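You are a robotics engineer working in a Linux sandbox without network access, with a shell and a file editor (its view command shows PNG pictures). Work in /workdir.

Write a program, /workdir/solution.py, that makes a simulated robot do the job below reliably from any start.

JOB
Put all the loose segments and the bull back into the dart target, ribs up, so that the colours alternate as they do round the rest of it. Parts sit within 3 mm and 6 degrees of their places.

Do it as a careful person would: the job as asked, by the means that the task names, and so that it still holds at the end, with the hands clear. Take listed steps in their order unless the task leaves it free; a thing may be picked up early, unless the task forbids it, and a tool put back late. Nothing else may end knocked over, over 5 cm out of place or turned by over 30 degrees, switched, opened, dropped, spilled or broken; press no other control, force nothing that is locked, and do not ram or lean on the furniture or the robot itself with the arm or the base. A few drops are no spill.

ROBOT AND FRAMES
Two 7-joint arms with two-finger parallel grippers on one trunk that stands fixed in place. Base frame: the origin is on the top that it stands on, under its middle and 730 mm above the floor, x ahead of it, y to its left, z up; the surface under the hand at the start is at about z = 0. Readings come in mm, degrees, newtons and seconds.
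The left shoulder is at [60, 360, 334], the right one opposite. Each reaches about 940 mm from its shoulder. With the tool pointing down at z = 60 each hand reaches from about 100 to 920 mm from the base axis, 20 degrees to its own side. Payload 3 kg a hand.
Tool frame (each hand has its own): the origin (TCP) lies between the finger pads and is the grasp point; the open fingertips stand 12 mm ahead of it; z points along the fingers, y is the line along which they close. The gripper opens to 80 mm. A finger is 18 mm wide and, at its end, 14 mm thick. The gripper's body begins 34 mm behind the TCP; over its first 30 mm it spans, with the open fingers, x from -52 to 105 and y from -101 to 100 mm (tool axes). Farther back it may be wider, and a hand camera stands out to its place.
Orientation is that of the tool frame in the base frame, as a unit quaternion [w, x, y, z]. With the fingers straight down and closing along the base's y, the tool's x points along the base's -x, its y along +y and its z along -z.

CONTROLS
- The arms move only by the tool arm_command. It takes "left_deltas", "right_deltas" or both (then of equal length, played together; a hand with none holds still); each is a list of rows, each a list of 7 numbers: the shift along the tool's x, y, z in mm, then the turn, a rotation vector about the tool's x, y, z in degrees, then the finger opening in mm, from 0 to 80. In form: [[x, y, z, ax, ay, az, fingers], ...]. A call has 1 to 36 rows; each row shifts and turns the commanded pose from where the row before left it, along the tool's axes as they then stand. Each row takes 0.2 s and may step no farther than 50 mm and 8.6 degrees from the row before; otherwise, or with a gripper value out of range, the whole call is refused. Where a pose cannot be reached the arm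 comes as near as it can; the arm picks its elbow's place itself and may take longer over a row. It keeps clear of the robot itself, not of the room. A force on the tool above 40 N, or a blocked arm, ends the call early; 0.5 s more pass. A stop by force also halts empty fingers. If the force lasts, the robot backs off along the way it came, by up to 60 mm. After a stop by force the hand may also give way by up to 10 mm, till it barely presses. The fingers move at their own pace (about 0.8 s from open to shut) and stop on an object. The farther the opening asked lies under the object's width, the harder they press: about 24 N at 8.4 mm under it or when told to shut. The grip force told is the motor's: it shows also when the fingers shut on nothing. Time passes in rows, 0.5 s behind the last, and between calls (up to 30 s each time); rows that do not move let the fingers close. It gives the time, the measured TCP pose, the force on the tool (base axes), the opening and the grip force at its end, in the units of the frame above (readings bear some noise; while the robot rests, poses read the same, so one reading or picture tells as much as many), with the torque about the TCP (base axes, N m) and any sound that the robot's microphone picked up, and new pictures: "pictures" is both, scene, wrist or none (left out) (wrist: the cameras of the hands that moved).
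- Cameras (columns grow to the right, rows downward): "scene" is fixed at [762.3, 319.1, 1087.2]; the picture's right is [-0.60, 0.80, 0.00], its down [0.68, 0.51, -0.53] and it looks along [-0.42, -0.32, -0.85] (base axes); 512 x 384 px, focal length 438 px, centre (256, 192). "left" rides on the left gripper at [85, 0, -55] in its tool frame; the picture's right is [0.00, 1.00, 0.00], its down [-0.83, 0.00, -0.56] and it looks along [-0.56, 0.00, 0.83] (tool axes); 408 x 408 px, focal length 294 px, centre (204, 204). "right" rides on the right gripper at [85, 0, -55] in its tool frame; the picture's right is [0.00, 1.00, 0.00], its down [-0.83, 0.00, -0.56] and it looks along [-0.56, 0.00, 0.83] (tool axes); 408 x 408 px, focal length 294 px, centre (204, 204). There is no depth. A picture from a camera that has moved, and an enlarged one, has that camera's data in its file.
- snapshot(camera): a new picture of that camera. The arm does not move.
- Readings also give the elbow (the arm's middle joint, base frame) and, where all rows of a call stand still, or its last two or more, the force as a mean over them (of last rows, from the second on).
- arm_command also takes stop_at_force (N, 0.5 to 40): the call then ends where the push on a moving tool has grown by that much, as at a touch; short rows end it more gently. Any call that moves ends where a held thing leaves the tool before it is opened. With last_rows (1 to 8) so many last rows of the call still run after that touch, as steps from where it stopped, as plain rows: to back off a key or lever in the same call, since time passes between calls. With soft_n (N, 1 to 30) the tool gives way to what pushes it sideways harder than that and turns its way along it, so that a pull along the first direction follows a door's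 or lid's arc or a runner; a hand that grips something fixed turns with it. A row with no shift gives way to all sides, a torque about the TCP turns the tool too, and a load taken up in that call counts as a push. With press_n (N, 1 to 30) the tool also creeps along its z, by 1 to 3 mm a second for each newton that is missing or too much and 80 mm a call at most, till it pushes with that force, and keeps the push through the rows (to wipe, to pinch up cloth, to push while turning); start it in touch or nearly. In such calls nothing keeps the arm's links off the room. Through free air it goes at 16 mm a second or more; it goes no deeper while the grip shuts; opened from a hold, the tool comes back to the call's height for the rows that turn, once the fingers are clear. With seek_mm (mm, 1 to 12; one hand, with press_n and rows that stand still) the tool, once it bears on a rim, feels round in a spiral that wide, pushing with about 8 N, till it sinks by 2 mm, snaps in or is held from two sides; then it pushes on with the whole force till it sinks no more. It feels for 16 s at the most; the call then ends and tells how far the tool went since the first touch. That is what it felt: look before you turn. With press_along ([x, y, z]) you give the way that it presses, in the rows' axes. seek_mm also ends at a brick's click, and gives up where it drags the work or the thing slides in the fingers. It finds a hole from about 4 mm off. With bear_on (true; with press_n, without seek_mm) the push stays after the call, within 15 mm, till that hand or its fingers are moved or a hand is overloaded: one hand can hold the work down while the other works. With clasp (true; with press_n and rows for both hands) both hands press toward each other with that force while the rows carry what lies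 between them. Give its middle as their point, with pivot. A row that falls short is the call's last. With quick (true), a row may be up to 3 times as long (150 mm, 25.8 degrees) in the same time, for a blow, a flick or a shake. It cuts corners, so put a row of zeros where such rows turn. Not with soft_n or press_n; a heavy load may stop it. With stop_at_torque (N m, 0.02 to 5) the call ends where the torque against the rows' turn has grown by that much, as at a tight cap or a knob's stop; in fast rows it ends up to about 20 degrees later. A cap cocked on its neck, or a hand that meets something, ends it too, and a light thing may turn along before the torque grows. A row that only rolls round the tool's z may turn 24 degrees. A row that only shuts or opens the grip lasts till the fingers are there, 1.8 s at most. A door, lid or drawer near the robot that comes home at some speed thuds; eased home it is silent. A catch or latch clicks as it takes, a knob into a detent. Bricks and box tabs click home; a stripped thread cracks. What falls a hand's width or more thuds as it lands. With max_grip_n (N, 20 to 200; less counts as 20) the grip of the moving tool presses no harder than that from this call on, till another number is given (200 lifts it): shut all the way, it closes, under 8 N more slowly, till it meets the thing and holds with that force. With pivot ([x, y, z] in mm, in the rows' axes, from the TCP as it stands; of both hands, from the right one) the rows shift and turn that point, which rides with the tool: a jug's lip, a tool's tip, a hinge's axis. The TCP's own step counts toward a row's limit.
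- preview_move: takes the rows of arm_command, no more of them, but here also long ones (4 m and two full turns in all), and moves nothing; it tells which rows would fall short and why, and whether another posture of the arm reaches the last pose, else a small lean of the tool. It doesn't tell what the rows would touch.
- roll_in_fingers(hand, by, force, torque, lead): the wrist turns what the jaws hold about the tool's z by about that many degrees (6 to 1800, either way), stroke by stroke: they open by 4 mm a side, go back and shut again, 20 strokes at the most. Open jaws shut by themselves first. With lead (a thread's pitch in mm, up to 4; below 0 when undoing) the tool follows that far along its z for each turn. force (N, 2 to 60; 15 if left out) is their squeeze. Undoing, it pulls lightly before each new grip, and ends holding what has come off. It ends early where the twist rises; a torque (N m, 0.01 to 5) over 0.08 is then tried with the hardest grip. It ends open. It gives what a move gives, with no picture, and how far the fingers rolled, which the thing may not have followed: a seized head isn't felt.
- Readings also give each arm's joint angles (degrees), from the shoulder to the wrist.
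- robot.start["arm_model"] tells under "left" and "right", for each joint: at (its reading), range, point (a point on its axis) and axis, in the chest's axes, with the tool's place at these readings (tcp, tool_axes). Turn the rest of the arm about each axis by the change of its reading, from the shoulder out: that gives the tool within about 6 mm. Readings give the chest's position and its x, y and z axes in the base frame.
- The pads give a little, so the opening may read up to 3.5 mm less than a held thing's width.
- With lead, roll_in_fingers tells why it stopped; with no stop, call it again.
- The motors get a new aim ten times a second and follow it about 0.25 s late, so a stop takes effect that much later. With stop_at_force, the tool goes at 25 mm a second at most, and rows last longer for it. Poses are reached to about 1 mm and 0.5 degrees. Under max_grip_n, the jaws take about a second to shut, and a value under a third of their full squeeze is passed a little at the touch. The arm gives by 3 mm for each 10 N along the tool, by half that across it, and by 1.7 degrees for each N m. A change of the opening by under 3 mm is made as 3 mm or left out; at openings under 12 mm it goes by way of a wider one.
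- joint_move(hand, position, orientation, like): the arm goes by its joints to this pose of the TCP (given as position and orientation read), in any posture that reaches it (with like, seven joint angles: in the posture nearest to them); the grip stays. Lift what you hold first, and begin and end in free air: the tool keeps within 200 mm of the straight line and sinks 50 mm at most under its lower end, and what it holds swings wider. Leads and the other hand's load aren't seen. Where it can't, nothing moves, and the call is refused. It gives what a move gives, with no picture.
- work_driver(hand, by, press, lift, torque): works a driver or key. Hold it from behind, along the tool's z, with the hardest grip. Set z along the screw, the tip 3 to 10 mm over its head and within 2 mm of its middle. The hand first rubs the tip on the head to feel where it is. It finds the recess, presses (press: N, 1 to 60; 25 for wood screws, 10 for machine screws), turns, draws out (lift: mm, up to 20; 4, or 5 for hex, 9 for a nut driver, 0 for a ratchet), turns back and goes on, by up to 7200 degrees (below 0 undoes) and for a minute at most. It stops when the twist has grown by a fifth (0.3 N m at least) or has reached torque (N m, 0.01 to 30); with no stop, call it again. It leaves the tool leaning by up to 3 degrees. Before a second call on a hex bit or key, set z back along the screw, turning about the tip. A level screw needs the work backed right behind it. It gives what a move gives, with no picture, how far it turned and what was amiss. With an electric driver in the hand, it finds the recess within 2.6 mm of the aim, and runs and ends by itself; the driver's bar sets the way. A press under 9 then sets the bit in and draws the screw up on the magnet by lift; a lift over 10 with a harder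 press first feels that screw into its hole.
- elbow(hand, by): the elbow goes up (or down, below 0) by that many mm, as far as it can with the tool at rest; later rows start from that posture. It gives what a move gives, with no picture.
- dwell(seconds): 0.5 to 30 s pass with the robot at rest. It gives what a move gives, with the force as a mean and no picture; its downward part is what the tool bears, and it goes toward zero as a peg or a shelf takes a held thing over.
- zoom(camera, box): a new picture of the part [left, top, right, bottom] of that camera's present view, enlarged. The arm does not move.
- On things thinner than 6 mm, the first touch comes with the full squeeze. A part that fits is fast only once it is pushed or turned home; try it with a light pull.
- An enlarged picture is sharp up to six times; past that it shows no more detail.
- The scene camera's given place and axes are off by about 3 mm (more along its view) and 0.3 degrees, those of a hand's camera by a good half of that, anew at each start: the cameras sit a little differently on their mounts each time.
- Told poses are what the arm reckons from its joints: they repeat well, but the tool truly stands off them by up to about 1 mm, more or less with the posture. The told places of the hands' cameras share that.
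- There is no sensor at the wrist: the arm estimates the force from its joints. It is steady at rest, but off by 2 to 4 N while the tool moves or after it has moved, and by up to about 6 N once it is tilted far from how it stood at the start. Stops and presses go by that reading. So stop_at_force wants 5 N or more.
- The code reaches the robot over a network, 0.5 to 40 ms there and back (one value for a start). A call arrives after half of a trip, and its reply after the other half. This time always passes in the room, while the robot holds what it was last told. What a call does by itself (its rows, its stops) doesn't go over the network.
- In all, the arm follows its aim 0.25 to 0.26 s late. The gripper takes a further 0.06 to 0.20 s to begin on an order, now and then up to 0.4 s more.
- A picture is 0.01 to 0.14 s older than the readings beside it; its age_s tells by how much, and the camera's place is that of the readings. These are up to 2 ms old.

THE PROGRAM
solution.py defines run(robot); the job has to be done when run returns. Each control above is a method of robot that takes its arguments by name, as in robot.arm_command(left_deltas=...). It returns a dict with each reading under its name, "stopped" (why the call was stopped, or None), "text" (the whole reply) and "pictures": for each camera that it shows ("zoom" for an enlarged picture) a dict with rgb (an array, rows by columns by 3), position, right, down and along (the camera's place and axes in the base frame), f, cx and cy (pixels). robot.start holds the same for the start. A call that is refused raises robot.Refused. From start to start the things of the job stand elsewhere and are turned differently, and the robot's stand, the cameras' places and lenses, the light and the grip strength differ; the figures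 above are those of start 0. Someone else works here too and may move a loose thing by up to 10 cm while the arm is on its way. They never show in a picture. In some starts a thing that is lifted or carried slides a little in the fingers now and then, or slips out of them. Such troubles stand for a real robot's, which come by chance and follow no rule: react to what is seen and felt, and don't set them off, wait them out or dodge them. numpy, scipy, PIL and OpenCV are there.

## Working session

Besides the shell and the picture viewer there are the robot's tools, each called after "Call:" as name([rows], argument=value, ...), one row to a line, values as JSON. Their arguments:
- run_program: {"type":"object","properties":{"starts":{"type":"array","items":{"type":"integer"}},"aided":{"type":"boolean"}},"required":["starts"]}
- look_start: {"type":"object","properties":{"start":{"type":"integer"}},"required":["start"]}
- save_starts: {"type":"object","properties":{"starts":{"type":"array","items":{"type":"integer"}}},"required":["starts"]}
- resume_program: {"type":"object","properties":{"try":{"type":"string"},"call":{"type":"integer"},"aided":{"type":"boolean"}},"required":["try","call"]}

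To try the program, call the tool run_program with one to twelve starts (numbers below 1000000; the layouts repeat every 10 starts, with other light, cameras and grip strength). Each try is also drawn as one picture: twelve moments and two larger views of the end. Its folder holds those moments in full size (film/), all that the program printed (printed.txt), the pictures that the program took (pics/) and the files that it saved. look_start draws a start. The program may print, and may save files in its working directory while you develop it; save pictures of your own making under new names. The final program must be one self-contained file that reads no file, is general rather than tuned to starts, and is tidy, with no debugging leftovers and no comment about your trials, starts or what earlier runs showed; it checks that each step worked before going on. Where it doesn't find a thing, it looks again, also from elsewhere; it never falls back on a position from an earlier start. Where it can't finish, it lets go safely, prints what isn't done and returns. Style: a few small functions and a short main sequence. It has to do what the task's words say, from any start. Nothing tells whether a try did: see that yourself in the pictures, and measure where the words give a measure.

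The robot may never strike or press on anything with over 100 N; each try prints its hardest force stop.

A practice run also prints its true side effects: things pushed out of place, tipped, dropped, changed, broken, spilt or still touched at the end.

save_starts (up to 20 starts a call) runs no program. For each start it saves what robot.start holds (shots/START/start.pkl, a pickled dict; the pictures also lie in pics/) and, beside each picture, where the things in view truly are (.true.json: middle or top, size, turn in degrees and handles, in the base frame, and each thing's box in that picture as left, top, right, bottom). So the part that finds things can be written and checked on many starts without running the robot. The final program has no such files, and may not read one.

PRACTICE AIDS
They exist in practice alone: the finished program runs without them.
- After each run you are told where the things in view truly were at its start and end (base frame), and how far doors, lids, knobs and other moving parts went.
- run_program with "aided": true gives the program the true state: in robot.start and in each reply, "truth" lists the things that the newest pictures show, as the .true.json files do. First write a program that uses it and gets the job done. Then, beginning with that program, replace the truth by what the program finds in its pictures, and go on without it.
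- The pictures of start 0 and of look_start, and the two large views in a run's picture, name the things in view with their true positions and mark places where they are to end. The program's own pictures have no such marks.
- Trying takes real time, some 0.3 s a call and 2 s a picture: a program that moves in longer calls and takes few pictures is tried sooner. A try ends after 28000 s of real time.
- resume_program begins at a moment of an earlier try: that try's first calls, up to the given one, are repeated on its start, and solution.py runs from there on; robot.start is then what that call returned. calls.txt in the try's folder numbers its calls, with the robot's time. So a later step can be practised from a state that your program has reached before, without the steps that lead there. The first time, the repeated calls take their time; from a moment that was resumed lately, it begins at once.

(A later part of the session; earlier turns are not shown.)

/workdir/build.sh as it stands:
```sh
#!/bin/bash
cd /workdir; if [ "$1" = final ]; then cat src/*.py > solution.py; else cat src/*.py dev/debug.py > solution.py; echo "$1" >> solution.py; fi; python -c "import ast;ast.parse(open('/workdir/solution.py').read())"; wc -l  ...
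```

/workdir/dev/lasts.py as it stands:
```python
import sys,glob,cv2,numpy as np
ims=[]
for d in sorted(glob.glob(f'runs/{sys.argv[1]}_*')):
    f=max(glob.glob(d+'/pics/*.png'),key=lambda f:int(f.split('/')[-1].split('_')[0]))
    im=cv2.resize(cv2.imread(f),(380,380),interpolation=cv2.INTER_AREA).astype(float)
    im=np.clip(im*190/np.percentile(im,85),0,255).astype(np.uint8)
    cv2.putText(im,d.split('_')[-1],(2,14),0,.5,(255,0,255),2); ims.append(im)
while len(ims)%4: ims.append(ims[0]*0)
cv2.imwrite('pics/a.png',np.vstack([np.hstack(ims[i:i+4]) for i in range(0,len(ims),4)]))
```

Call:
run_program(starts=[80,81,82,83,84,85,86,87,88,89])

```text
start 80: the program ran to its end; ended at 948 s after 588 calls; force stops 0; side effects: none; picture: runs/039_start80/film.png
truly, at the start (base frame, mm): narrow segment middle [393.0, 293.0, 13.0], turned -33.0 degrees; short ring segment middle [527.0, -621.0, 13.0], turned 63.0 degrees; wide segment middle [138.0, 152.0, 13.0], turned 94.0 degrees; long ring segment middle [309.0, 91.0, 13.0], turned 7.0 degrees; narrow segment middle [373.0, -590.0, 13.0], turned 116.0 degrees; short ring segment middle [146.0, -476.0, 13.0], turned 172.0 degrees; wide segment middle [515.0, -446.0, 13.0], turned -132.0 degrees; long ring segment middle [239.0, -439.0, 13.0], turned -22.0 degrees; narrow segment middle [531.0, 67.0, 13.0], turned 116.0 degrees; short ring segment middle [433.0, 195.0, 13.0], turned -78.0 degrees; wide segment middle [320.0, -684.0, 13.0], turned -115.0 degrees; long ring segment middle [405.0, -503.0, 13.0], turned 34.0 degrees; narrow segment middle [232.0, 299.0, 13.0], turned -44.0 degrees; short ring segment middle [240.0, 117.0, 13.0], turned 70.0 degrees; wide segment middle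 [191.0, -670.0, 13.0], turned -159.0 degrees; long ring segment middle [516.0, 135.0, 13.0], turned -174.0 degrees
truly, at the end (base frame, mm): narrow segment middle [343.0, -160.0, 21.0], turned 63.0 degrees; short ring segment middle [298.0, -139.0, 21.0], turned 63.0 degrees; wide segment middle [251.0, -213.0, 21.0], turned 99.0 degrees; long ring segment middle [215.0, -220.0, 21.0], turned 99.0 degrees; narrow segment middle [336.0, -180.0, 21.0], turned 81.0 degrees; short ring segment middle [298.0, -242.0, 21.0], turned 117.0 degrees; wide segment middle [251.0, -166.0, 21.0], turned 81.0 degrees; long ring segment middle [233.0, -276.0, 21.0], turned 117.0 degrees; narrow segment middle [337.0, -200.0, 21.0], turned 99.0 degrees; short ring segment middle [287.0, -208.0, 21.0], turned 100.0 degrees; wide segment middle [266.0, -122.0, 21.0], turned 63.0 degrees; long ring segment middle [233.0, -105.0, 21.0], turned 63.0 degrees; narrow segment middle [342.0, -220.0, 21.0], turned 117.0 degrees; short ring segment middle [287.0, -173.0, 21.0], turned 81.0 degrees; wide segment middle [266.0, -259.0, 21.0], turned 117.0 degrees; long ring segment middle [215.0, -161.0, 21.0], turned 81.0 degrees

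start 81: the program ran to its end; ended at 1250 s after 738 calls; force stops 0; side effects: none; picture: runs/039_start81/film.png
truly, at the start (base frame, mm): narrow segment middle [339.0, 291.0, 13.0], turned -95.0 degrees; short ring segment middle [496.0, -574.0, 13.0], turned -92.0 degrees; wide segment middle [22.0, 111.0, 13.0], turned -169.0 degrees; long ring segment middle [288.0, 127.0, 13.0], turned -20.0 degrees; narrow segment middle [278.0, -505.0, 13.0], turned 83.0 degrees; short ring segment middle [257.0, -449.0, 13.0], turned 178.0 degrees; wide segment middle [433.0, -430.0, 13.0], turned -103.0 degrees; long ring segment middle [94.0, -483.0, 13.0], turned -32.0 degrees; narrow segment middle [375.0, 144.0, 13.0], turned -85.0 degrees; short ring segment middle [202.0, 250.0, 13.0], turned -101.0 degrees; wide segment middle [318.0, -578.0, 13.0], turned -70.0 degrees; long ring segment middle [329.0, -434.0, 13.0], turned -54.0 degrees; narrow segment middle [57.0, 197.0, 13.0], turned -69.0 degrees; short ring segment middle [172.0, 184.0, 13.0], turned 46.0 degrees; wide segment middle [113.0, -563.0, 13.0], turned 76.0 degrees; long ring segment middle [465.0, 200.0, 13.0], turned -38.0 degrees
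truly, at the end (base frame, mm): wide segment middle [201.0, -164.0, 21.0], turned 99.0 degrees; long ring segment middle [184.0, -56.0, 21.0], turned 63.0 degrees; short ring segment middle [237.0, -122.0, 21.0], turned 81.0 degrees; wide segment middle [201.0, -116.0, 21.0], turned 81.0 degrees; long ring segment middle [184.0, -225.0, 21.0], turned 117.0 degrees; short ring segment middle [237.0, -158.0, 21.0], turned 99.0 degrees; long ring segment middle [165.0, -170.0, 21.0], turned 100.0 degrees; narrow segment middle [293.0, -169.0, 21.0], turned 117.0 degrees; short ring segment middle [248.0, -192.0, 21.0], turned 118.0 degrees; wide segment middle [216.0, -209.0, 21.0], turned 117.0 degrees; long ring segment middle [164.0, -110.0, 21.0], turned 81.0 degrees

start 82: the program ran to its end; ended at 1039 s after 637 calls; force stops 1, the hardest at 40 N; side effects: none; picture: runs/039_start82/film.png
truly, at the start (base frame, mm): narrow segment middle [241.0, 186.0, 13.0], turned 95.0 degrees; short ring segment middle [469.0, -639.0, 13.0], turned -28.0 degrees; wide segment middle [114.0, 153.0, 13.0], turned -159.0 degrees; long ring segment middle [309.0, 87.0, 13.0], turned 25.0 degrees; narrow segment middle [345.0, -554.0, 13.0], turned -86.0 degrees; short ring segment middle [251.0, -440.0, 13.0], turned -34.0 degrees; wide segment middle [530.0, -461.0, 13.0], turned -154.0 degrees; long ring segment middle [223.0, -519.0, 13.0], turned -5.0 degrees; narrow segment middle [551.0, 97.0, 13.0], turned -142.0 degrees; short ring segment middle [396.0, 211.0, 13.0], turned -73.0 degrees; wide segment middle [326.0, -640.0, 13.0], turned -46.0 degrees; long ring segment middle [387.0, -471.0, 13.0], turned 24.0 degrees; narrow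 segment middle [219.0, 304.0, 13.0], turned -68.0 degrees; short ring segment middle [107.0, 40.0, 13.0], turned 178.0 degrees; wide segment middle [186.0, -655.0, 13.0], turned -126.0 degrees; long ring segment middle [458.0, 59.0, 13.0], turned -8.0 degrees
truly, at the end (base frame, mm): narrow segment middle [342.0, -161.0, 21.0], turned 63.0 degrees; short ring segment middle [298.0, -139.0, 21.0], turned 63.0 degrees; wide segment middle [251.0, -214.0, 21.0], turned 99.0 degrees; long ring segment middle [214.0, -220.0, 21.0], turned 99.0 degrees; narrow segment middle [336.0, -180.0, 21.0], turned 81.0 degrees; short ring segment middle [298.0, -242.0, 21.0], turned 117.0 degrees; wide segment middle [251.0, -167.0, 21.0], turned 81.0 degrees; long ring segment middle [233.0, -274.0, 21.0], turned 117.0 degrees; narrow segment middle [337.0, -200.0, 21.0], turned 99.0 degrees; short ring segment middle [287.0, -208.0, 21.0], turned 99.0 degrees; wide segment middle [266.0, -122.0, 21.0], turned 63.0 degrees; long ring segment middle [234.0, -105.0, 21.0], turned 63.0 degrees; narrow segment middle [342.0, -219.0, 21.0], turned 117.0 degrees; short ring segment middle [287.0, -172.0, 21.0], turned 80.0 degrees; wide segment middle [266.0, -258.0, 21.0], turned 117.0 degrees; long ring segment middle [214.0, -161.0, 21.0], turned 82.0 degrees

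start 83: the program ran to its end; ended at 1212 s after 722 calls; force stops 0; side effects: none; picture: runs/039_start83/film.png
truly, at the start (base frame, mm): narrow segment middle [192.0, 190.0, 13.0], turned -82.0 degrees; short ring segment middle [452.0, -508.0, 13.0], turned -172.0 degrees; wide segment middle [74.0, 155.0, 13.0], turned -177.0 degrees; long ring segment middle [290.0, 141.0, 13.0], turned -4.0 degrees; narrow segment middle [296.0, -516.0, 13.0], turned -165.0 degrees; short ring segment middle [202.0, -412.0, 13.0], turned -90.0 degrees; wide segment middle [400.0, -446.0, 13.0], turned -78.0 degrees; long ring segment middle [204.0, -514.0, 13.0], turned -9.0 degrees; narrow segment middle [398.0, 132.0, 13.0], turned -81.0 degrees; short ring segment middle [284.0, 220.0, 13.0], turned -109.0 degrees; wide segment middle [284.0, -624.0, 13.0], turned 38.0 degrees; long ring segment middle [274.0, -394.0, 13.0], turned 46.0 degrees; narrow segment middle [261.0, 316.0, 13.0], turned -55.0 degrees; short ring segment middle [168.0, 91.0, 13.0], turned 113.0 degrees; wide segment middle [194.0, -628.0, 13.0], turned 58.0 degrees; long ring segment middle [348.0, 209.0, 13.0], turned 14.0 degrees
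truly, at the end (base frame, mm): narrow segment middle [293.0, -111.0, 21.0], turned 63.0 degrees; short ring segment middle [248.0, -88.0, 21.0], turned 62.0 degrees; wide segment middle [201.0, -163.0, 21.0], turned 99.0 degrees; long ring segment middle [165.0, -169.0, 21.0], turned 99.0 degrees; narrow segment middle [286.0, -130.0, 21.0], turned 81.0 degrees; short ring segment middle [248.0, -192.0, 21.0], turned 118.0 degrees; wide segment middle [201.0, -117.0, 21.0], turned 81.0 degrees; long ring segment middle [183.0, -225.0, 21.0], turned 117.0 degrees; narrow segment middle [286.0, -151.0, 21.0], turned 99.0 degrees; short ring segment middle [237.0, -158.0, 21.0], turned 99.0 degrees; wide segment middle [215.0, -71.0, 21.0], turned 63.0 degrees; long ring segment middle [183.0, -55.0, 21.0], turned 65.0 degrees; narrow segment middle [292.0, -170.0, 21.0], turned 117.0 degrees; short ring segment middle [237.0, -122.0, 21.0], turned 80.0 degrees; wide segment middle [216.0, -209.0, 21.0], turned 117.0 degrees; long ring segment middle [163.0, -111.0, 21.0], turned 81.0 degrees
yellow wide segment at 74, 153: the part slipped out

start 84: the program ran to its end; ended at 1140 s after 680 calls; force stops 0; side effects: none; picture: runs/039_start84/film.png
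truly, at the start (base frame, mm): narrow segment middle [415.0, 265.0, 13.0], turned -103.0 degrees; short ring segment middle [544.0, -658.0, 13.0], turned -40.0 degrees; wide segment middle [116.0, 31.0, 13.0], turned -45.0 degrees; long ring segment middle [338.0, 85.0, 13.0], turned -11.0 degrees; narrow segment middle [369.0, -549.0, 13.0], turned 60.0 degrees; short ring segment middle [310.0, -438.0, 13.0], turned -176.0 degrees; wide segment middle [467.0, -544.0, 13.0], turned -119.0 degrees; long ring segment middle [276.0, -570.0, 13.0], turned -18.0 degrees; narrow segment middle [434.0, 73.0, 13.0], turned -99.0 degrees; short ring segment middle [261.0, 134.0, 13.0], turned 103.0 degrees; wide segment middle [323.0, -657.0, 13.0], turned -92.0 degrees; long ring segment middle [200.0, -415.0, 13.0], turned -9.0 degrees; narrow segment middle [104.0, 218.0, 13.0], turned -90.0 degrees; short ring segment middle [189.0, -12.0, 13.0], turned 40.0 degrees; wide segment middle [82.0, -546.0, 13.0], turned -55.0 degrees; long ring segment middle [486.0, 166.0, 13.0], turned 36.0 degrees
truly, at the end (base frame, mm): narrow segment middle [343.0, -161.0, 21.0], turned 63.0 degrees; short ring segment middle [298.0, -138.0, 21.0], turned 63.0 degrees; wide segment middle [252.0, -214.0, 21.0], turned 99.0 degrees; long ring segment middle [234.0, -106.0, 21.0], turned 63.0 degrees; narrow segment middle [336.0, -180.0, 21.0], turned 81.0 degrees; short ring segment middle [287.0, -172.0, 21.0], turned 81.0 degrees; wide segment middle [251.0, -167.0, 21.0], turned 81.0 degrees; long ring segment middle [233.0, -274.0, 21.0], turned 117.0 degrees; narrow segment middle [335.0, -200.0, 21.0], turned 99.0 degrees; short ring segment middle [287.0, -207.0, 21.0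], turned 99.0 degrees; wide segment middle [266.0, -121.0, 21.0], turned 63.0 degrees; long ring segment middle [215.0, -220.0, 21.0], turned 98.0 degrees; narrow segment middle [343.0, -219.0, 21.0], turned 117.0 degrees; short ring segment middle [298.0, -242.0, 21.0], turned 117.0 degrees; wide segment middle [266.0, -259.0, 21.0], turned 117.0 degrees; long ring segment middle [213.0, -160.0, 21.0], turned 81.0 degrees
red bull plug at 236, 329: the part slipped out

start 85: the program ran to its end; ended at 1319 s after 740 calls; force stops 0; side effects: none; picture: runs/039_start85/film.png
truly, at the start (base frame, mm): narrow segment middle [267.0, 609.0, 13.0], turned -85.0 degrees; short ring segment middle [462.0, -187.0, 13.0], turned 22.0 degrees; wide segment middle [162.0, 512.0, 13.0], turned 148.0 degrees; long ring segment middle [185.0, 388.0, 13.0], turned -5.0 degrees; narrow segment middle [340.0, -216.0, 13.0], turned -110.0 degrees; short ring segment middle [120.0, 10.0, 13.0], turned -67.0 degrees; wide segment middle [480.0, -79.0, 13.0], turned -26.0 degrees; long ring segment middle [210.0, -166.0, 13.0], turned 1.0 degrees; narrow segment middle [466.0, 478.0, 13.0], turned 178.0 degrees; short ring segment middle [282.0, 475.0, 13.0], turned -83.0 degrees; wide segment middle [180.0, -297.0, 13.0], turned -83.0 degrees; long ring segment middle [297.0, -92.0, 13.0], turned 18.0 degrees; narrow segment middle [107.0, 627.0, 13.0], turned -55.0 degrees; short ring segment middle [256.0, 404.0, 13.0], turned 105.0 degrees; wide segment middle [-22.0, -215.0, 13.0], turned -58.0 degrees; long ring segment middle [413.0, 541.0, 13.0], turned 98.0 degrees
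truly, at the end (base frame, mm): narrow segment middle [292.0, 189.0, 21.0], turned 63.0 degrees; short ring segment middle [237.0, 142.0, 21.0], turned 99.0 degrees; wide segment middle [202.0, 136.0, 21.0], turned 99.0 degrees; long ring segment middle [182.0, 246.0, 21.0], turned 63.0 degrees; narrow segment middle [292.0, 131.0, 21.0], turned 117.0 degrees; short ring segment middle [237.0, 178.0, 21.0], turned 82.0 degrees; wide segment middle [216.0, 92.0, 21.0], turned 117.0 degrees; long ring segment middle [165.0, 189.0, 21.0], turned 80.0 degrees; narrow segment middle [286.0, 150.0, 21.0], turned 99.0 degrees; short ring segment middle [248.0, 212.0, 21.0], turned 63.0 degrees; wide segment middle [216.0, 228.0, 21.0], turned 63.0 degrees; long ring segment middle [165.0, 131.0, 21.0], turned 98.0 degrees; narrow segment middle [287.0, 170.0, 21.0], turned 81.0 degrees; short ring segment middle [248.0, 108.0, 21.0], turned 117.0 degrees; wide segment middle [202.0, 184.0, 21.0], turned 81.0 degrees; long ring segment middle [183.0, 75.0, 21.0], turned 117.0 degrees

start 86: the program ran to its end; ended at 1200 s after 720 calls; force stops 0; side effects: none; picture: runs/039_start86/film.png
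truly, at the start (base frame, mm): narrow segment middle [414.0, 298.0, 13.0], turned -109.0 degrees; short ring segment middle [490.0, -569.0, 13.0], turned -12.0 degrees; wide segment middle [168.0, 164.0, 13.0], turned 23.0 degrees; long ring segment middle [332.0, 94.0, 13.0], turned -8.0 degrees; narrow segment middle [334.0, -545.0, 13.0], turned -45.0 degrees; short ring segment middle [177.0, -340.0, 13.0], turned 75.0 degrees; wide segment middle [485.0, -480.0, 13.0], turned -67.0 degrees; long ring segment middle [230.0, -544.0, 13.0], turned 5.0 degrees; narrow segment middle [510.0, 93.0, 13.0], turned -93.0 degrees; short ring segment middle [260.0, 99.0, 13.0], turned 150.0 degrees; wide segment middle [333.0, -632.0, 13.0], turned -76.0 degrees; long ring segment middle [279.0, -464.0, 13.0], turned 3.0 degrees; narrow segment middle [204.0, 298.0, 13.0], turned -105.0 degrees; short ring segment middle [121.0, 71.0, 13.0], turned 17.0 degrees; wide segment middle [121.0, -524.0, 13.0], turned 52.0 degrees; long ring segment middle [477.0, 198.0, 13.0], turned -36.0 degrees
truly, at the end (base frame, mm): narrow segment middle [342.0, -160.0, 21.0], turned 63.0 degrees; short ring segment middle [298.0, -138.0, 21.0], turned 63.0 degrees; wide segment middle [251.0, -214.0, 21.0], turned 99.0 degrees; long ring segment middle [233.0, -105.0, 21.0], turned 64.0 degrees; narrow segment middle [336.0, -180.0, 21.0], turned 81.0 degrees; short ring segment middle [298.0, -242.0, 21.0], turned 116.0 degrees; wide segment middle [251.0, -166.0, 21.0], turned 81.0 degrees; long ring segment middle [233.0, -275.0, 21.0], turned 117.0 degrees; narrow segment middle [337.0, -200.0, 21.0], turned 99.0 degrees; short ring segment middle [287.0, -208.0, 21.0],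 turned 99.0 degrees; wide segment middle [266.0, -122.0, 21.0], turned 63.0 degrees; long ring segment middle [216.0, -219.0, 21.0], turned 99.0 degrees; narrow segment middle [342.0, -220.0, 21.0], turned 117.0 degrees; short ring segment middle [287.0, -172.0, 21.0], turned 80.0 degrees; wide segment middle [266.0, -259.0, 21.0], turned 117.0 degrees; long ring segment middle [216.0, -161.0, 21.0], turned 80.0 degrees
red short ring segment at 176, -339: joint_move was refused: it found no way there; nothing moved

start 87: the program ran to its end; ended at 1403 s after 814 calls; force stops 0; side effects: none; picture: runs/039_start87/film.png
truly, at the start (base frame, mm): narrow segment middle [361.0, 248.0, 13.0], turned -95.0 degrees; short ring segment middle [540.0, -551.0, 13.0], turned 30.0 degrees; wide segment middle [61.0, 221.0, 13.0], turned -133.0 degrees; long ring segment middle [253.0, 53.0, 13.0], turned 29.0 degrees; narrow segment middle [327.0, -575.0, 13.0], turned 62.0 degrees; short ring segment middle [128.0, -485.0, 13.0], turned -128.0 degrees; wide segment middle [495.0, -429.0, 13.0], turned -68.0 degrees; long ring segment middle [182.0, -583.0, 13.0], turned -26.0 degrees; narrow segment middle [444.0, 83.0, 13.0], turned -104.0 degrees; short ring segment middle [248.0, 166.0, 13.0], turned -76.0 degrees; wide segment middle [289.0, -668.0, 13.0], turned -42.0 degrees; long ring segment middle [385.0, -461.0, 13.0], turned 21.0 degrees; narrow segment middle [46.0, 116.0, 13.0], turned -84.0 degrees; short ring segment middle [98.0, 43.0, 13.0], turned 63.0 degrees; wide segment middle [179.0, -670.0, 13.0], turned 128.0 degrees; long ring segment middle [473.0, 156.0, 13.0], turned -11.0 degrees
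truly, at the end (base frame, mm): narrow segment middle [286.0, -200.0, 21.0], turned 99.0 degrees; short ring segment middle [248.0, -138.0, 21.0], turned 63.0 degrees; wide segment middle [201.0, -213.0, 21.0], turned 99.0 degrees; long ring segment middle [163.0, -219.0, 21.0], turned 99.0 degrees; narrow segment middle [286.0, -180.0, 21.0], turned 81.0 degrees; short ring segment middle [248.0, -242.0, 21.0], turned 116.0 degrees; wide segment middle [201.0, -166.0, 21.0], turned 81.0 degrees; long ring segment middle [183.0, -275.0, 21.0], turned 117.0 degrees; narrow segment middle [292.0, -160.0, 21.0], turned 63.0 degrees; short ring segment middle [237.0, -207.0, 21.0], turned 99.0 degrees; wide segment middle [216.0, -122.0, 21.0], turned 63.0 degrees; long ring segment middle [183.0, -106.0, 21.0], turned 63.0 degrees; narrow segment middle [293.0, -219.0, 21.0], turned 117.0 degrees; short ring segment middle [237.0, -173.0, 21.0], turned 81.0 degrees; wide segment middle [216.0, -259.0, 21.0], turned 117.0 degrees; long ring segment middle [163.0, -161.0, 21.0], turned 82.0 degrees
yellow narrow segment at 373, 248: the part slipped out
red long ring segment at 473, 157: the part slipped out

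start 88: the program ran to its end; ended at 1061 s after 627 calls; force stops 0; side effects: none; picture: runs/039_start88/film.png
truly, at the start (base frame, mm): narrow segment middle [246.0, 267.0, 13.0], turned -92.0 degrees; short ring segment middle [433.0, -577.0, 13.0], turned -100.0 degrees; wide segment middle [98.0, 238.0, 13.0], turned -66.0 degrees; long ring segment middle [287.0, 207.0, 13.0], turned -23.0 degrees; narrow segment middle [308.0, -424.0, 13.0], turned 81.0 degrees; short ring segment middle [178.0, -285.0, 13.0], turned -35.0 degrees; wide segment middle [466.0, -384.0, 13.0], turned 47.0 degrees; long ring segment middle [145.0, -445.0, 13.0], turned -8.0 degrees; narrow segment middle [413.0, 203.0, 13.0], turned -144.0 degrees; short ring segment middle [414.0, 286.0, 13.0], turned -82.0 degrees; wide segment middle [366.0, -545.0, 13.0], turned 9.0 degrees; long ring segment middle [238.0, -353.0, 13.0], turned 40.0 degrees; narrow segment middle [275.0, 405.0, 13.0], turned -105.0 degrees; short ring segment middle [99.0, 56.0, 13.0], turned 79.0 degrees; wide segment middle [185.0, -542.0, 13.0], turned 140.0 degrees; long ring segment middle [499.0, 266.0, 13.0], turned -28.0 degrees
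truly, at the end (base frame, mm): narrow segment middle [336.0, -100.0, 21.0], turned 99.0 degrees; short ring segment middle [298.0, -38.0, 21.0], turned 63.0 degrees; wide segment middle [251.0, -113.0, 21.0], turned 99.0 degrees; long ring segment middle [234.0, -5.0, 21.0], turned 63.0 degrees; narrow segment middle [342.0, -120.0, 21.0], turned 117.0 degrees; short ring segment middle [287.0, -72.0, 21.0], turned 80.0 degrees; wide segment middle [251.0, -67.0, 21.0], turned 81.0 degrees; long ring segment middle [215.0, -61.0, 21.0], turned 81.0 degrees; narrow segment middle [343.0, -61.0, 21.0], turned 63.0 degrees; short ring segment middle [287.0, -108.0, 21.0], turned 99.0 degrees; wide segment middle [266.0, -22.0, 21.0], turned 63.0 degrees; long ring segment middle [215.0, -119.0, 21.0], turned 99.0 degrees; narrow segment middle [336.0, -80.0, 21.0], turned 81.0 degrees; short ring segment middle [298.0, -142.0, 21.0], turned 116.0 degrees; wide segment middle [265.0, -159.0, 21.0], turned 117.0 degrees; long ring segment middle [233.0, -174.0, 21.0], turned 117.0 degrees

start 89: the program ran to its end; ended at 1292 s after 779 calls; force stops 0; side effects: none; picture: runs/039_start89/film.png
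truly, at the start (base frame, mm): narrow segment middle [236.0, 143.0, 13.0], turned -77.0 degrees; short ring segment middle [634.0, -577.0, 13.0], turned -17.0 degrees; wide segment middle [145.0, 17.0, 13.0], turned 44.0 degrees; long ring segment middle [389.0, 93.0, 13.0], turned 20.0 degrees; narrow segment middle [379.0, -533.0, 13.0], turned 86.0 degrees; short ring segment middle [245.0, -474.0, 13.0], turned -78.0 degrees; wide segment middle [519.0, -445.0, 13.0], turned -166.0 degrees; long ring segment middle [206.0, -575.0, 13.0], turned 46.0 degrees; narrow segment middle [540.0, 45.0, 13.0], turned -33.0 degrees; short ring segment middle [332.0, 181.0, 13.0], turned -87.0 degrees; wide segment middle [287.0, -622.0, 13.0], turned -74.0 degrees; long ring segment middle [365.0, -458.0, 13.0], turned 19.0 degrees; narrow segment middle [231.0, 297.0, 13.0], turned 51.0 degrees; short ring segment middle [283.0, 52.0, 13.0], turned 87.0 degrees; wide segment middle [53.0, -600.0, 13.0], turned 130.0 degrees; long ring segment middle [454.0, 185.0, 13.0], turned -20.0 degrees
truly, at the end (base frame, mm): narrow segment middle [336.0, -200.0, 21.0], turned 99.0 degrees; short ring segment middle [298.0, -138.0, 21.0], turned 63.0 degrees; wide segment middle [251.0, -213.0, 21.0], turned 99.0 degrees; long ring segment middle [233.0, -106.0, 21.0], turned 62.0 degrees; narrow segment middle [336.0, -180.0, 21.0], turned 81.0 degrees; short ring segment middle [287.0, -173.0, 21.0], turned 81.0 degrees; wide segment middle [252.0, -166.0, 21.0], turned 81.0 degrees; long ring segment middle [233.0, -275.0, 21.0], turned 117.0 degrees; narrow segment middle [342.0, -161.0, 21.0], turned 62.0 degrees; short ring segment middle [287.0, -208.0, 21.0], turned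 99.0 degrees; wide segment middle [266.0, -121.0, 21.0], turned 63.0 degrees; long ring segment middle [215.0, -219.0, 21.0], turned 99.0 degrees; narrow segment middle [342.0, -220.0, 21.0], turned 117.0 degrees; short ring segment middle [298.0, -242.0, 21.0], turned 117.0 degrees; wide segment middle [266.0, -259.0, 21.0], turned 117.0 degrees; long ring segment middle [215.0, -161.0, 21.0], turned 81.0 degrees
green short ring segment at 329, 177: the fingers don't hold the part
```

View /workdir/runs/039_start81/film.png

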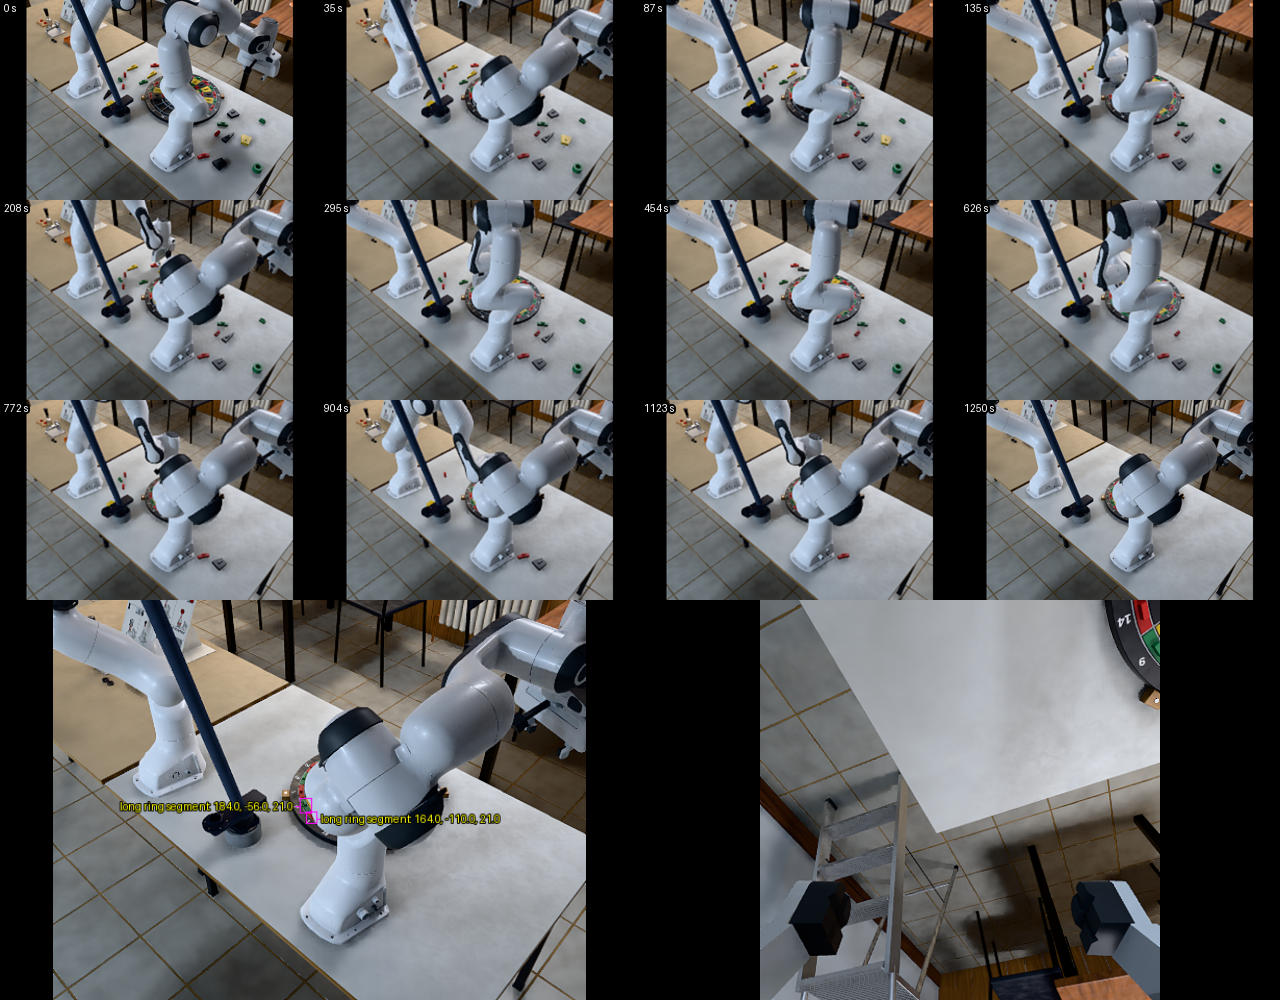

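```bash
cd /workdir && python dev/lasts.py 039; cat runs/039_start81/printed.txt; tail -8 runs/039_start81/calls.txt | cut -c1-250; echo; grep -n -i -B4 -A3 "limit\|40 N" runs/039_start82/calls.txt | cut -c1-250 | head -30; ls runs/039_start82
```

```text
731 1240.5 s joint_move
732 1242.1 s joint_move
733 1243.7 s joint_move
734 1245.2 s joint_move
735 1246.6 s joint_move
736 1246.6 s snapshot
737 1248.4 s joint_move
738 1250.0 s joint_move

calls.txt
film
film.png
pics
printed.txt
solution.py
```

View /workdir/pics/a.png

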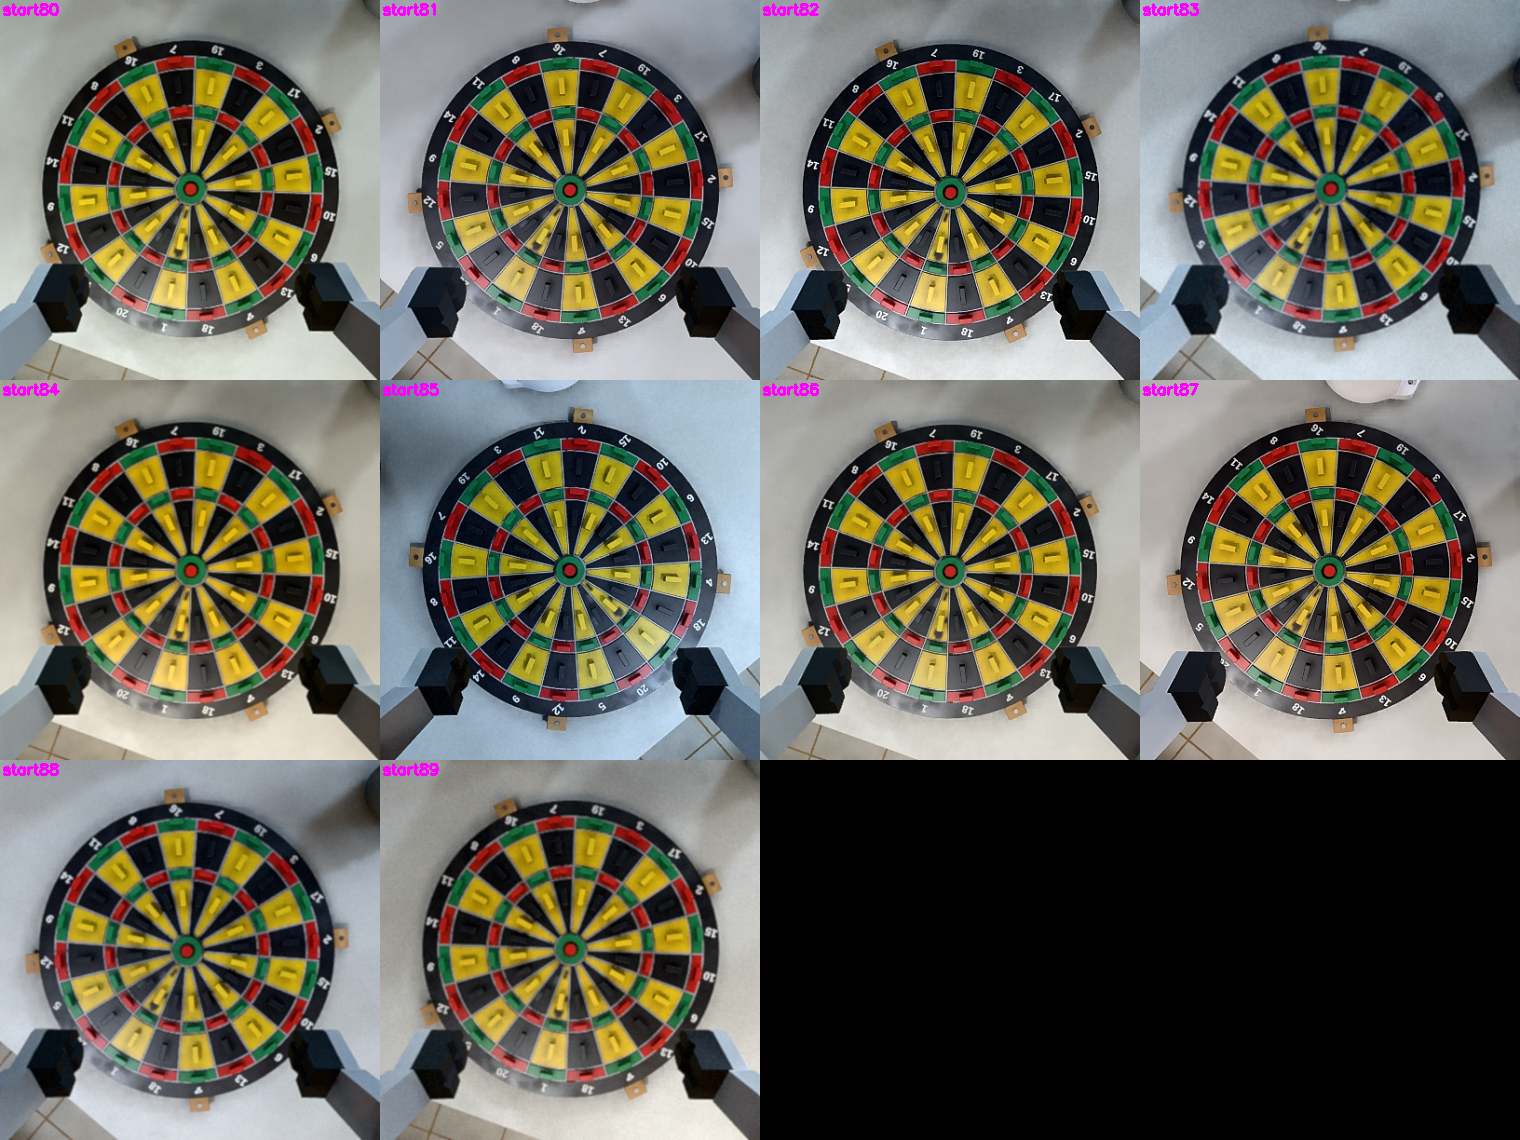

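```bash
cd /workdir && python - <<'E'
exec(open('dev/common.py').read())
d='runs/039_start81'
f=max(glob.glob(d+'/pics/*.png'),key=lambda f:int(f.split('/')[-1].split('_')[0]))
im=cv2.imread(f); c=im[30:240,110:320].astype(float)/255
c=np.uint8(255*np.clip(c*1.2,0,1)**.55)
cv2.imwrite('pics/b.png',cv2.resize(c,None,fx=4.5,fy=4.5,interpolation=cv2.INTER_CUBIC))
E
./build.sh "CAP=1800"
```

```text
1526 solution.py
```

View /workdir/pics/b.png

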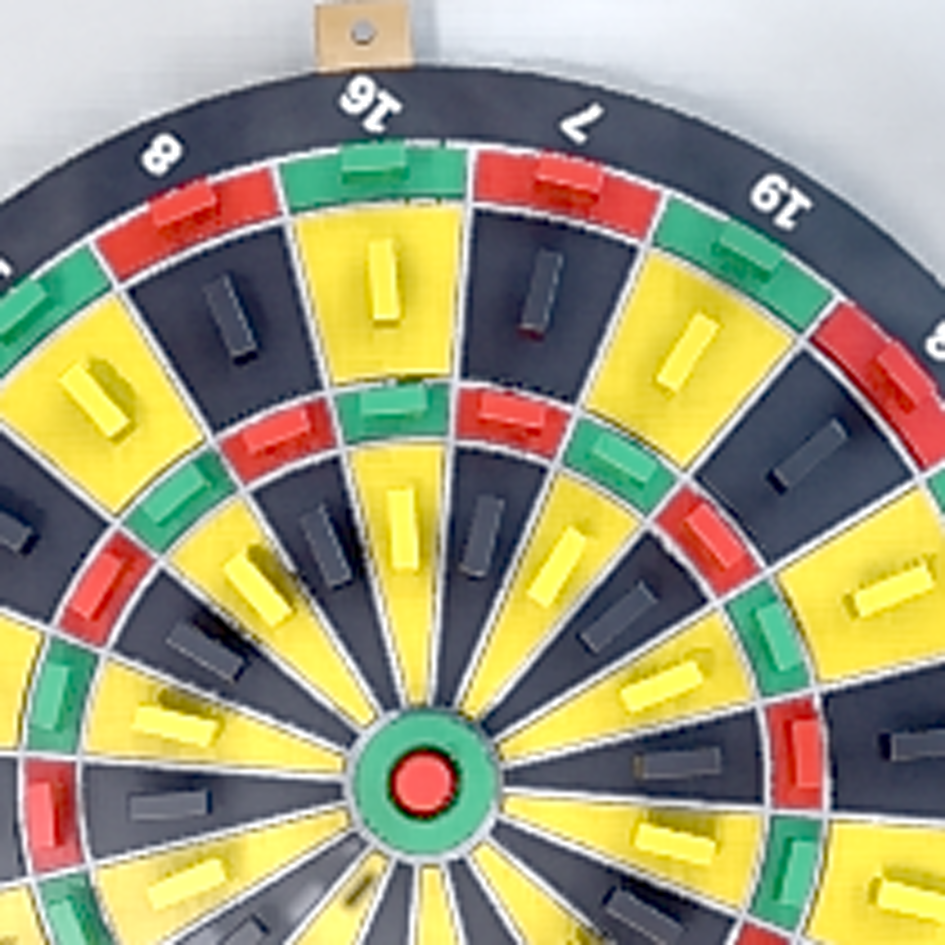

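Call:
run_program(starts=[82,86,92,96])

```text
start 82: the program ran to its end; ended at 1032 s after 634 calls; force stops 0; side effects: none; picture: runs/040_start82/film.png
truly, at the start (base frame, mm): narrow segment middle [241.0, 186.0, 13.0], turned 95.0 degrees; short ring segment middle [469.0, -639.0, 13.0], turned -28.0 degrees; wide segment middle [114.0, 153.0, 13.0], turned -159.0 degrees; long ring segment middle [309.0, 87.0, 13.0], turned 25.0 degrees; narrow segment middle [345.0, -554.0, 13.0], turned -86.0 degrees; short ring segment middle [251.0, -440.0, 13.0], turned -34.0 degrees; wide segment middle [530.0, -461.0, 13.0], turned -154.0 degrees; long ring segment middle [223.0, -519.0, 13.0], turned -5.0 degrees; narrow segment middle [551.0, 97.0, 13.0], turned -142.0 degrees; short ring segment middle [396.0, 211.0, 13.0], turned -73.0 degrees; wide segment middle [326.0, -640.0, 13.0], turned -46.0 degrees; long ring segment middle [387.0, -471.0, 13.0], turned 24.0 degrees; narrow segment middle [219.0, 304.0, 13.0], turned -68.0 degrees; short ring segment middle [107.0, 40.0, 13.0], turned 178.0 degrees; wide segment middle [186.0, -655.0, 13.0], turned -126.0 degrees; long ring segment middle [458.0, 59.0, 13.0], turned -8.0 degrees
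truly, at the end (base frame, mm): narrow segment middle [342.0, -160.0, 21.0], turned 63.0 degrees; short ring segment middle [298.0, -138.0, 21.0], turned 63.0 degrees; wide segment middle [251.0, -214.0, 21.0], turned 99.0 degrees; long ring segment middle [215.0, -219.0, 21.0], turned 98.0 degrees; narrow segment middle [336.0, -179.0, 21.0], turned 81.0 degrees; short ring segment middle [298.0, -242.0, 21.0], turned 116.0 degrees; wide segment middle [251.0, -167.0, 21.0], turned 81.0 degrees; long ring segment middle [232.0, -276.0, 21.0], turned 117.0 degrees; narrow segment middle [337.0, -200.0, 21.0], turned 99.0 degrees; short ring segment middle [287.0, -208.0, 21.0], turned 100.0 degrees; wide segment middle [266.0, -121.0, 21.0], turned 63.0 degrees; long ring segment middle [234.0, -105.0, 21.0], turned 63.0 degrees; narrow segment middle [342.0, -220.0, 21.0], turned 117.0 degrees; short ring segment middle [287.0, -173.0, 21.0], turned 81.0 degrees; wide segment middle [266.0, -258.0, 21.0], turned 117.0 degrees; long ring segment middle [215.0, -161.0, 21.0], turned 81.0 degrees

start 86: the program ran to its end; ended at 1534 s after 952 calls; force stops 0; side effects: none; picture: runs/040_start86/film.png
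truly, at the start (base frame, mm): narrow segment middle [414.0, 298.0, 13.0], turned -109.0 degrees; short ring segment middle [490.0, -569.0, 13.0], turned -12.0 degrees; wide segment middle [168.0, 164.0, 13.0], turned 23.0 degrees; long ring segment middle [332.0, 94.0, 13.0], turned -8.0 degrees; narrow segment middle [334.0, -545.0, 13.0], turned -45.0 degrees; short ring segment middle [177.0, -340.0, 13.0], turned 75.0 degrees; wide segment middle [485.0, -480.0, 13.0], turned -67.0 degrees; long ring segment middle [230.0, -544.0, 13.0], turned 5.0 degrees; narrow segment middle [510.0, 93.0, 13.0], turned -93.0 degrees; short ring segment middle [260.0, 99.0, 13.0], turned 150.0 degrees; wide segment middle [333.0, -632.0, 13.0], turned -76.0 degrees; long ring segment middle [279.0, -464.0, 13.0], turned 3.0 degrees; narrow segment middle [204.0, 298.0, 13.0], turned -105.0 degrees; short ring segment middle [121.0, 71.0, 13.0], turned 17.0 degrees; wide segment middle [121.0, -524.0, 13.0], turned 52.0 degrees; long ring segment middle [477.0, 198.0, 13.0], turned -36.0 degrees
truly, at the end (base frame, mm): narrow segment middle [342.0, -161.0, 21.0], turned 63.0 degrees; short ring segment middle [298.0, -138.0, 21.0], turned 63.0 degrees; wide segment middle [251.0, -214.0, 21.0], turned 99.0 degrees; long ring segment middle [233.0, -105.0, 21.0], turned 64.0 degrees; narrow segment middle [337.0, -180.0, 21.0], turned 81.0 degrees; wide segment middle [251.0, -167.0, 21.0], turned 81.0 degrees; long ring segment middle [233.0, -275.0, 21.0], turned 117.0 degrees; narrow segment middle [336.0, -200.0, 21.0], turned 99.0 degrees; short ring segment middle [287.0, -207.0, 21.0], turned 99.0 degrees; wide segment middle [266.0, -121.0, 21.0], turned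 63.0 degrees; long ring segment middle [215.0, -220.0, 21.0], turned 100.0 degrees; narrow segment middle [343.0, -219.0, 21.0], turned 117.0 degrees; short ring segment middle [287.0, -172.0, 21.0], turned 81.0 degrees; wide segment middle [266.0, -259.0, 21.0], turned 117.0 degrees; long ring segment middle [215.0, -161.0, 21.0], turned 83.0 degrees; bull ring middle [400.0, -189.0, 21.0], turned -174.0 degrees
red short ring segment at 175, -339: joint_move was refused: it found no way there; nothing moved
red short ring segment at 176, -340: joint_move was refused: it found no way there; nothing moved
red short ring segment at 177, -340: the fingers don't hold the part
not done: red short ring segment at 297, -242

start 92: the program ran to its end; ended at 1093 s after 646 calls; force stops 0; side effects: none; picture: runs/040_start92/film.png
truly, at the start (base frame, mm): narrow segment middle [241.0, 186.0, 13.0], turned 95.0 degrees; short ring segment middle [469.0, -639.0, 13.0], turned -28.0 degrees; wide segment middle [114.0, 153.0, 13.0], turned -159.0 degrees; long ring segment middle [309.0, 87.0, 13.0], turned 25.0 degrees; narrow segment middle [345.0, -554.0, 13.0], turned -86.0 degrees; short ring segment middle [251.0, -440.0, 13.0], turned -34.0 degrees; wide segment middle [530.0, -461.0, 13.0], turned -154.0 degrees; long ring segment middle [223.0, -519.0, 13.0], turned -5.0 degrees; narrow segment middle [551.0, 97.0, 13.0], turned -142.0 degrees; short ring segment middle [396.0, 211.0, 13.0], turned -73.0 degrees; wide segment middle [326.0, -640.0, 13.0], turned -46.0 degrees; long ring segment middle [387.0, -471.0, 13.0], turned 24.0 degrees; narrow segment middle [219.0, 304.0, 13.0], turned -68.0 degrees; short ring segment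 middle [107.0, 40.0, 13.0], turned 178.0 degrees; wide segment middle [186.0, -655.0, 13.0], turned -126.0 degrees; long ring segment middle [458.0, 59.0, 13.0], turned -8.0 degrees
truly, at the end (base frame, mm): narrow segment middle [343.0, -161.0, 21.0], turned 63.0 degrees; short ring segment middle [298.0, -138.0, 21.0], turned 62.0 degrees; wide segment middle [251.0, -213.0, 21.0], turned 99.0 degrees; long ring segment middle [215.0, -220.0, 21.0], turned 99.0 degrees; narrow segment middle [336.0, -180.0, 21.0], turned 81.0 degrees; short ring segment middle [298.0, -242.0, 21.0], turned 117.0 degrees; wide segment middle [251.0, -166.0, 21.0], turned 81.0 degrees; long ring segment middle [234.0, -274.0, 21.0], turned 117.0 degrees; narrow segment middle [337.0, -200.0, 21.0], turned 99.0 degrees; short ring segment middle [287.0, -208.0, 21.0], turned 100.0 degrees; wide segment middle [266.0, -121.0, 21.0], turned 63.0 degrees; long ring segment middle [233.0, -106.0, 21.0], turned 63.0 degrees; narrow segment middle [342.0, -220.0, 21.0], turned 117.0 degrees; short ring segment middle [287.0, -173.0, 21.0], turned 81.0 degrees; wide segment middle [266.0, -258.0, 21.0], turned 117.0 degrees; long ring segment middle [216.0, -161.0, 21.0], turned 81.0 degrees

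start 96: the program ran to its end; ended at 1081 s after 651 calls; force stops 0; side effects: none; picture: runs/040_start96/film.png
truly, at the start (base frame, mm): narrow segment middle [414.0, 298.0, 13.0], turned -109.0 degrees; short ring segment middle [490.0, -569.0, 13.0], turned -12.0 degrees; wide segment middle [168.0, 164.0, 13.0], turned 23.0 degrees; long ring segment middle [332.0, 94.0, 13.0], turned -8.0 degrees; narrow segment middle [334.0, -545.0, 13.0], turned -45.0 degrees; short ring segment middle [177.0, -340.0, 13.0], turned 75.0 degrees; wide segment middle [485.0, -480.0, 13.0], turned -67.0 degrees; long ring segment middle [230.0, -544.0, 13.0], turned 5.0 degrees; narrow segment middle [510.0, 93.0, 13.0], turned -93.0 degrees; short ring segment middle [260.0, 99.0, 13.0], turned 150.0 degrees; wide segment middle [333.0, -632.0, 13.0], turned -76.0 degrees; long ring segment middle [279.0, -464.0, 13.0], turned 3.0 degrees; narrow segment middle [204.0, 298.0, 13.0], turned -105.0 degrees; short ring segment middle [121.0, 71.0, 13.0], turned 17.0 degrees; wide segment middle [121.0, -524.0, 13.0], turned 52.0 degrees; long ring segment middle [477.0, 198.0, 13.0], turned -36.0 degrees
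truly, at the end (base frame, mm): narrow segment middle [342.0, -160.0, 21.0], turned 63.0 degrees; short ring segment middle [298.0, -138.0, 21.0], turned 63.0 degrees; wide segment middle [251.0, -213.0, 21.0], turned 99.0 degrees; long ring segment middle [233.0, -105.0, 21.0], turned 62.0 degrees; narrow segment middle [336.0, -180.0, 21.0], turned 81.0 degrees; short ring segment middle [298.0, -242.0, 21.0], turned 118.0 degrees; wide segment middle [251.0, -166.0, 21.0], turned 81.0 degrees; long ring segment middle [233.0, -276.0, 21.0], turned 117.0 degrees; narrow segment middle [336.0, -200.0, 21.0], turned 99.0 degrees; short ring segment middle [287.0, -208.0, 21.0], turned 99.0 degrees; wide segment middle [266.0, -121.0, 21.0], turned 63.0 degrees; long ring segment middle [216.0, -219.0, 21.0], turned 99.0 degrees; narrow segment middle [342.0, -219.0, 21.0], turned 117.0 degrees; short ring segment middle [287.0, -172.0, 21.0], turned 81.0 degrees; wide segment middle [266.0, -259.0, 21.0], turned 117.0 degrees; long ring segment middle [216.0, -161.0, 21.0], turned 81.0 degrees
black narrow segment at 218, 294: the part slipped out
```

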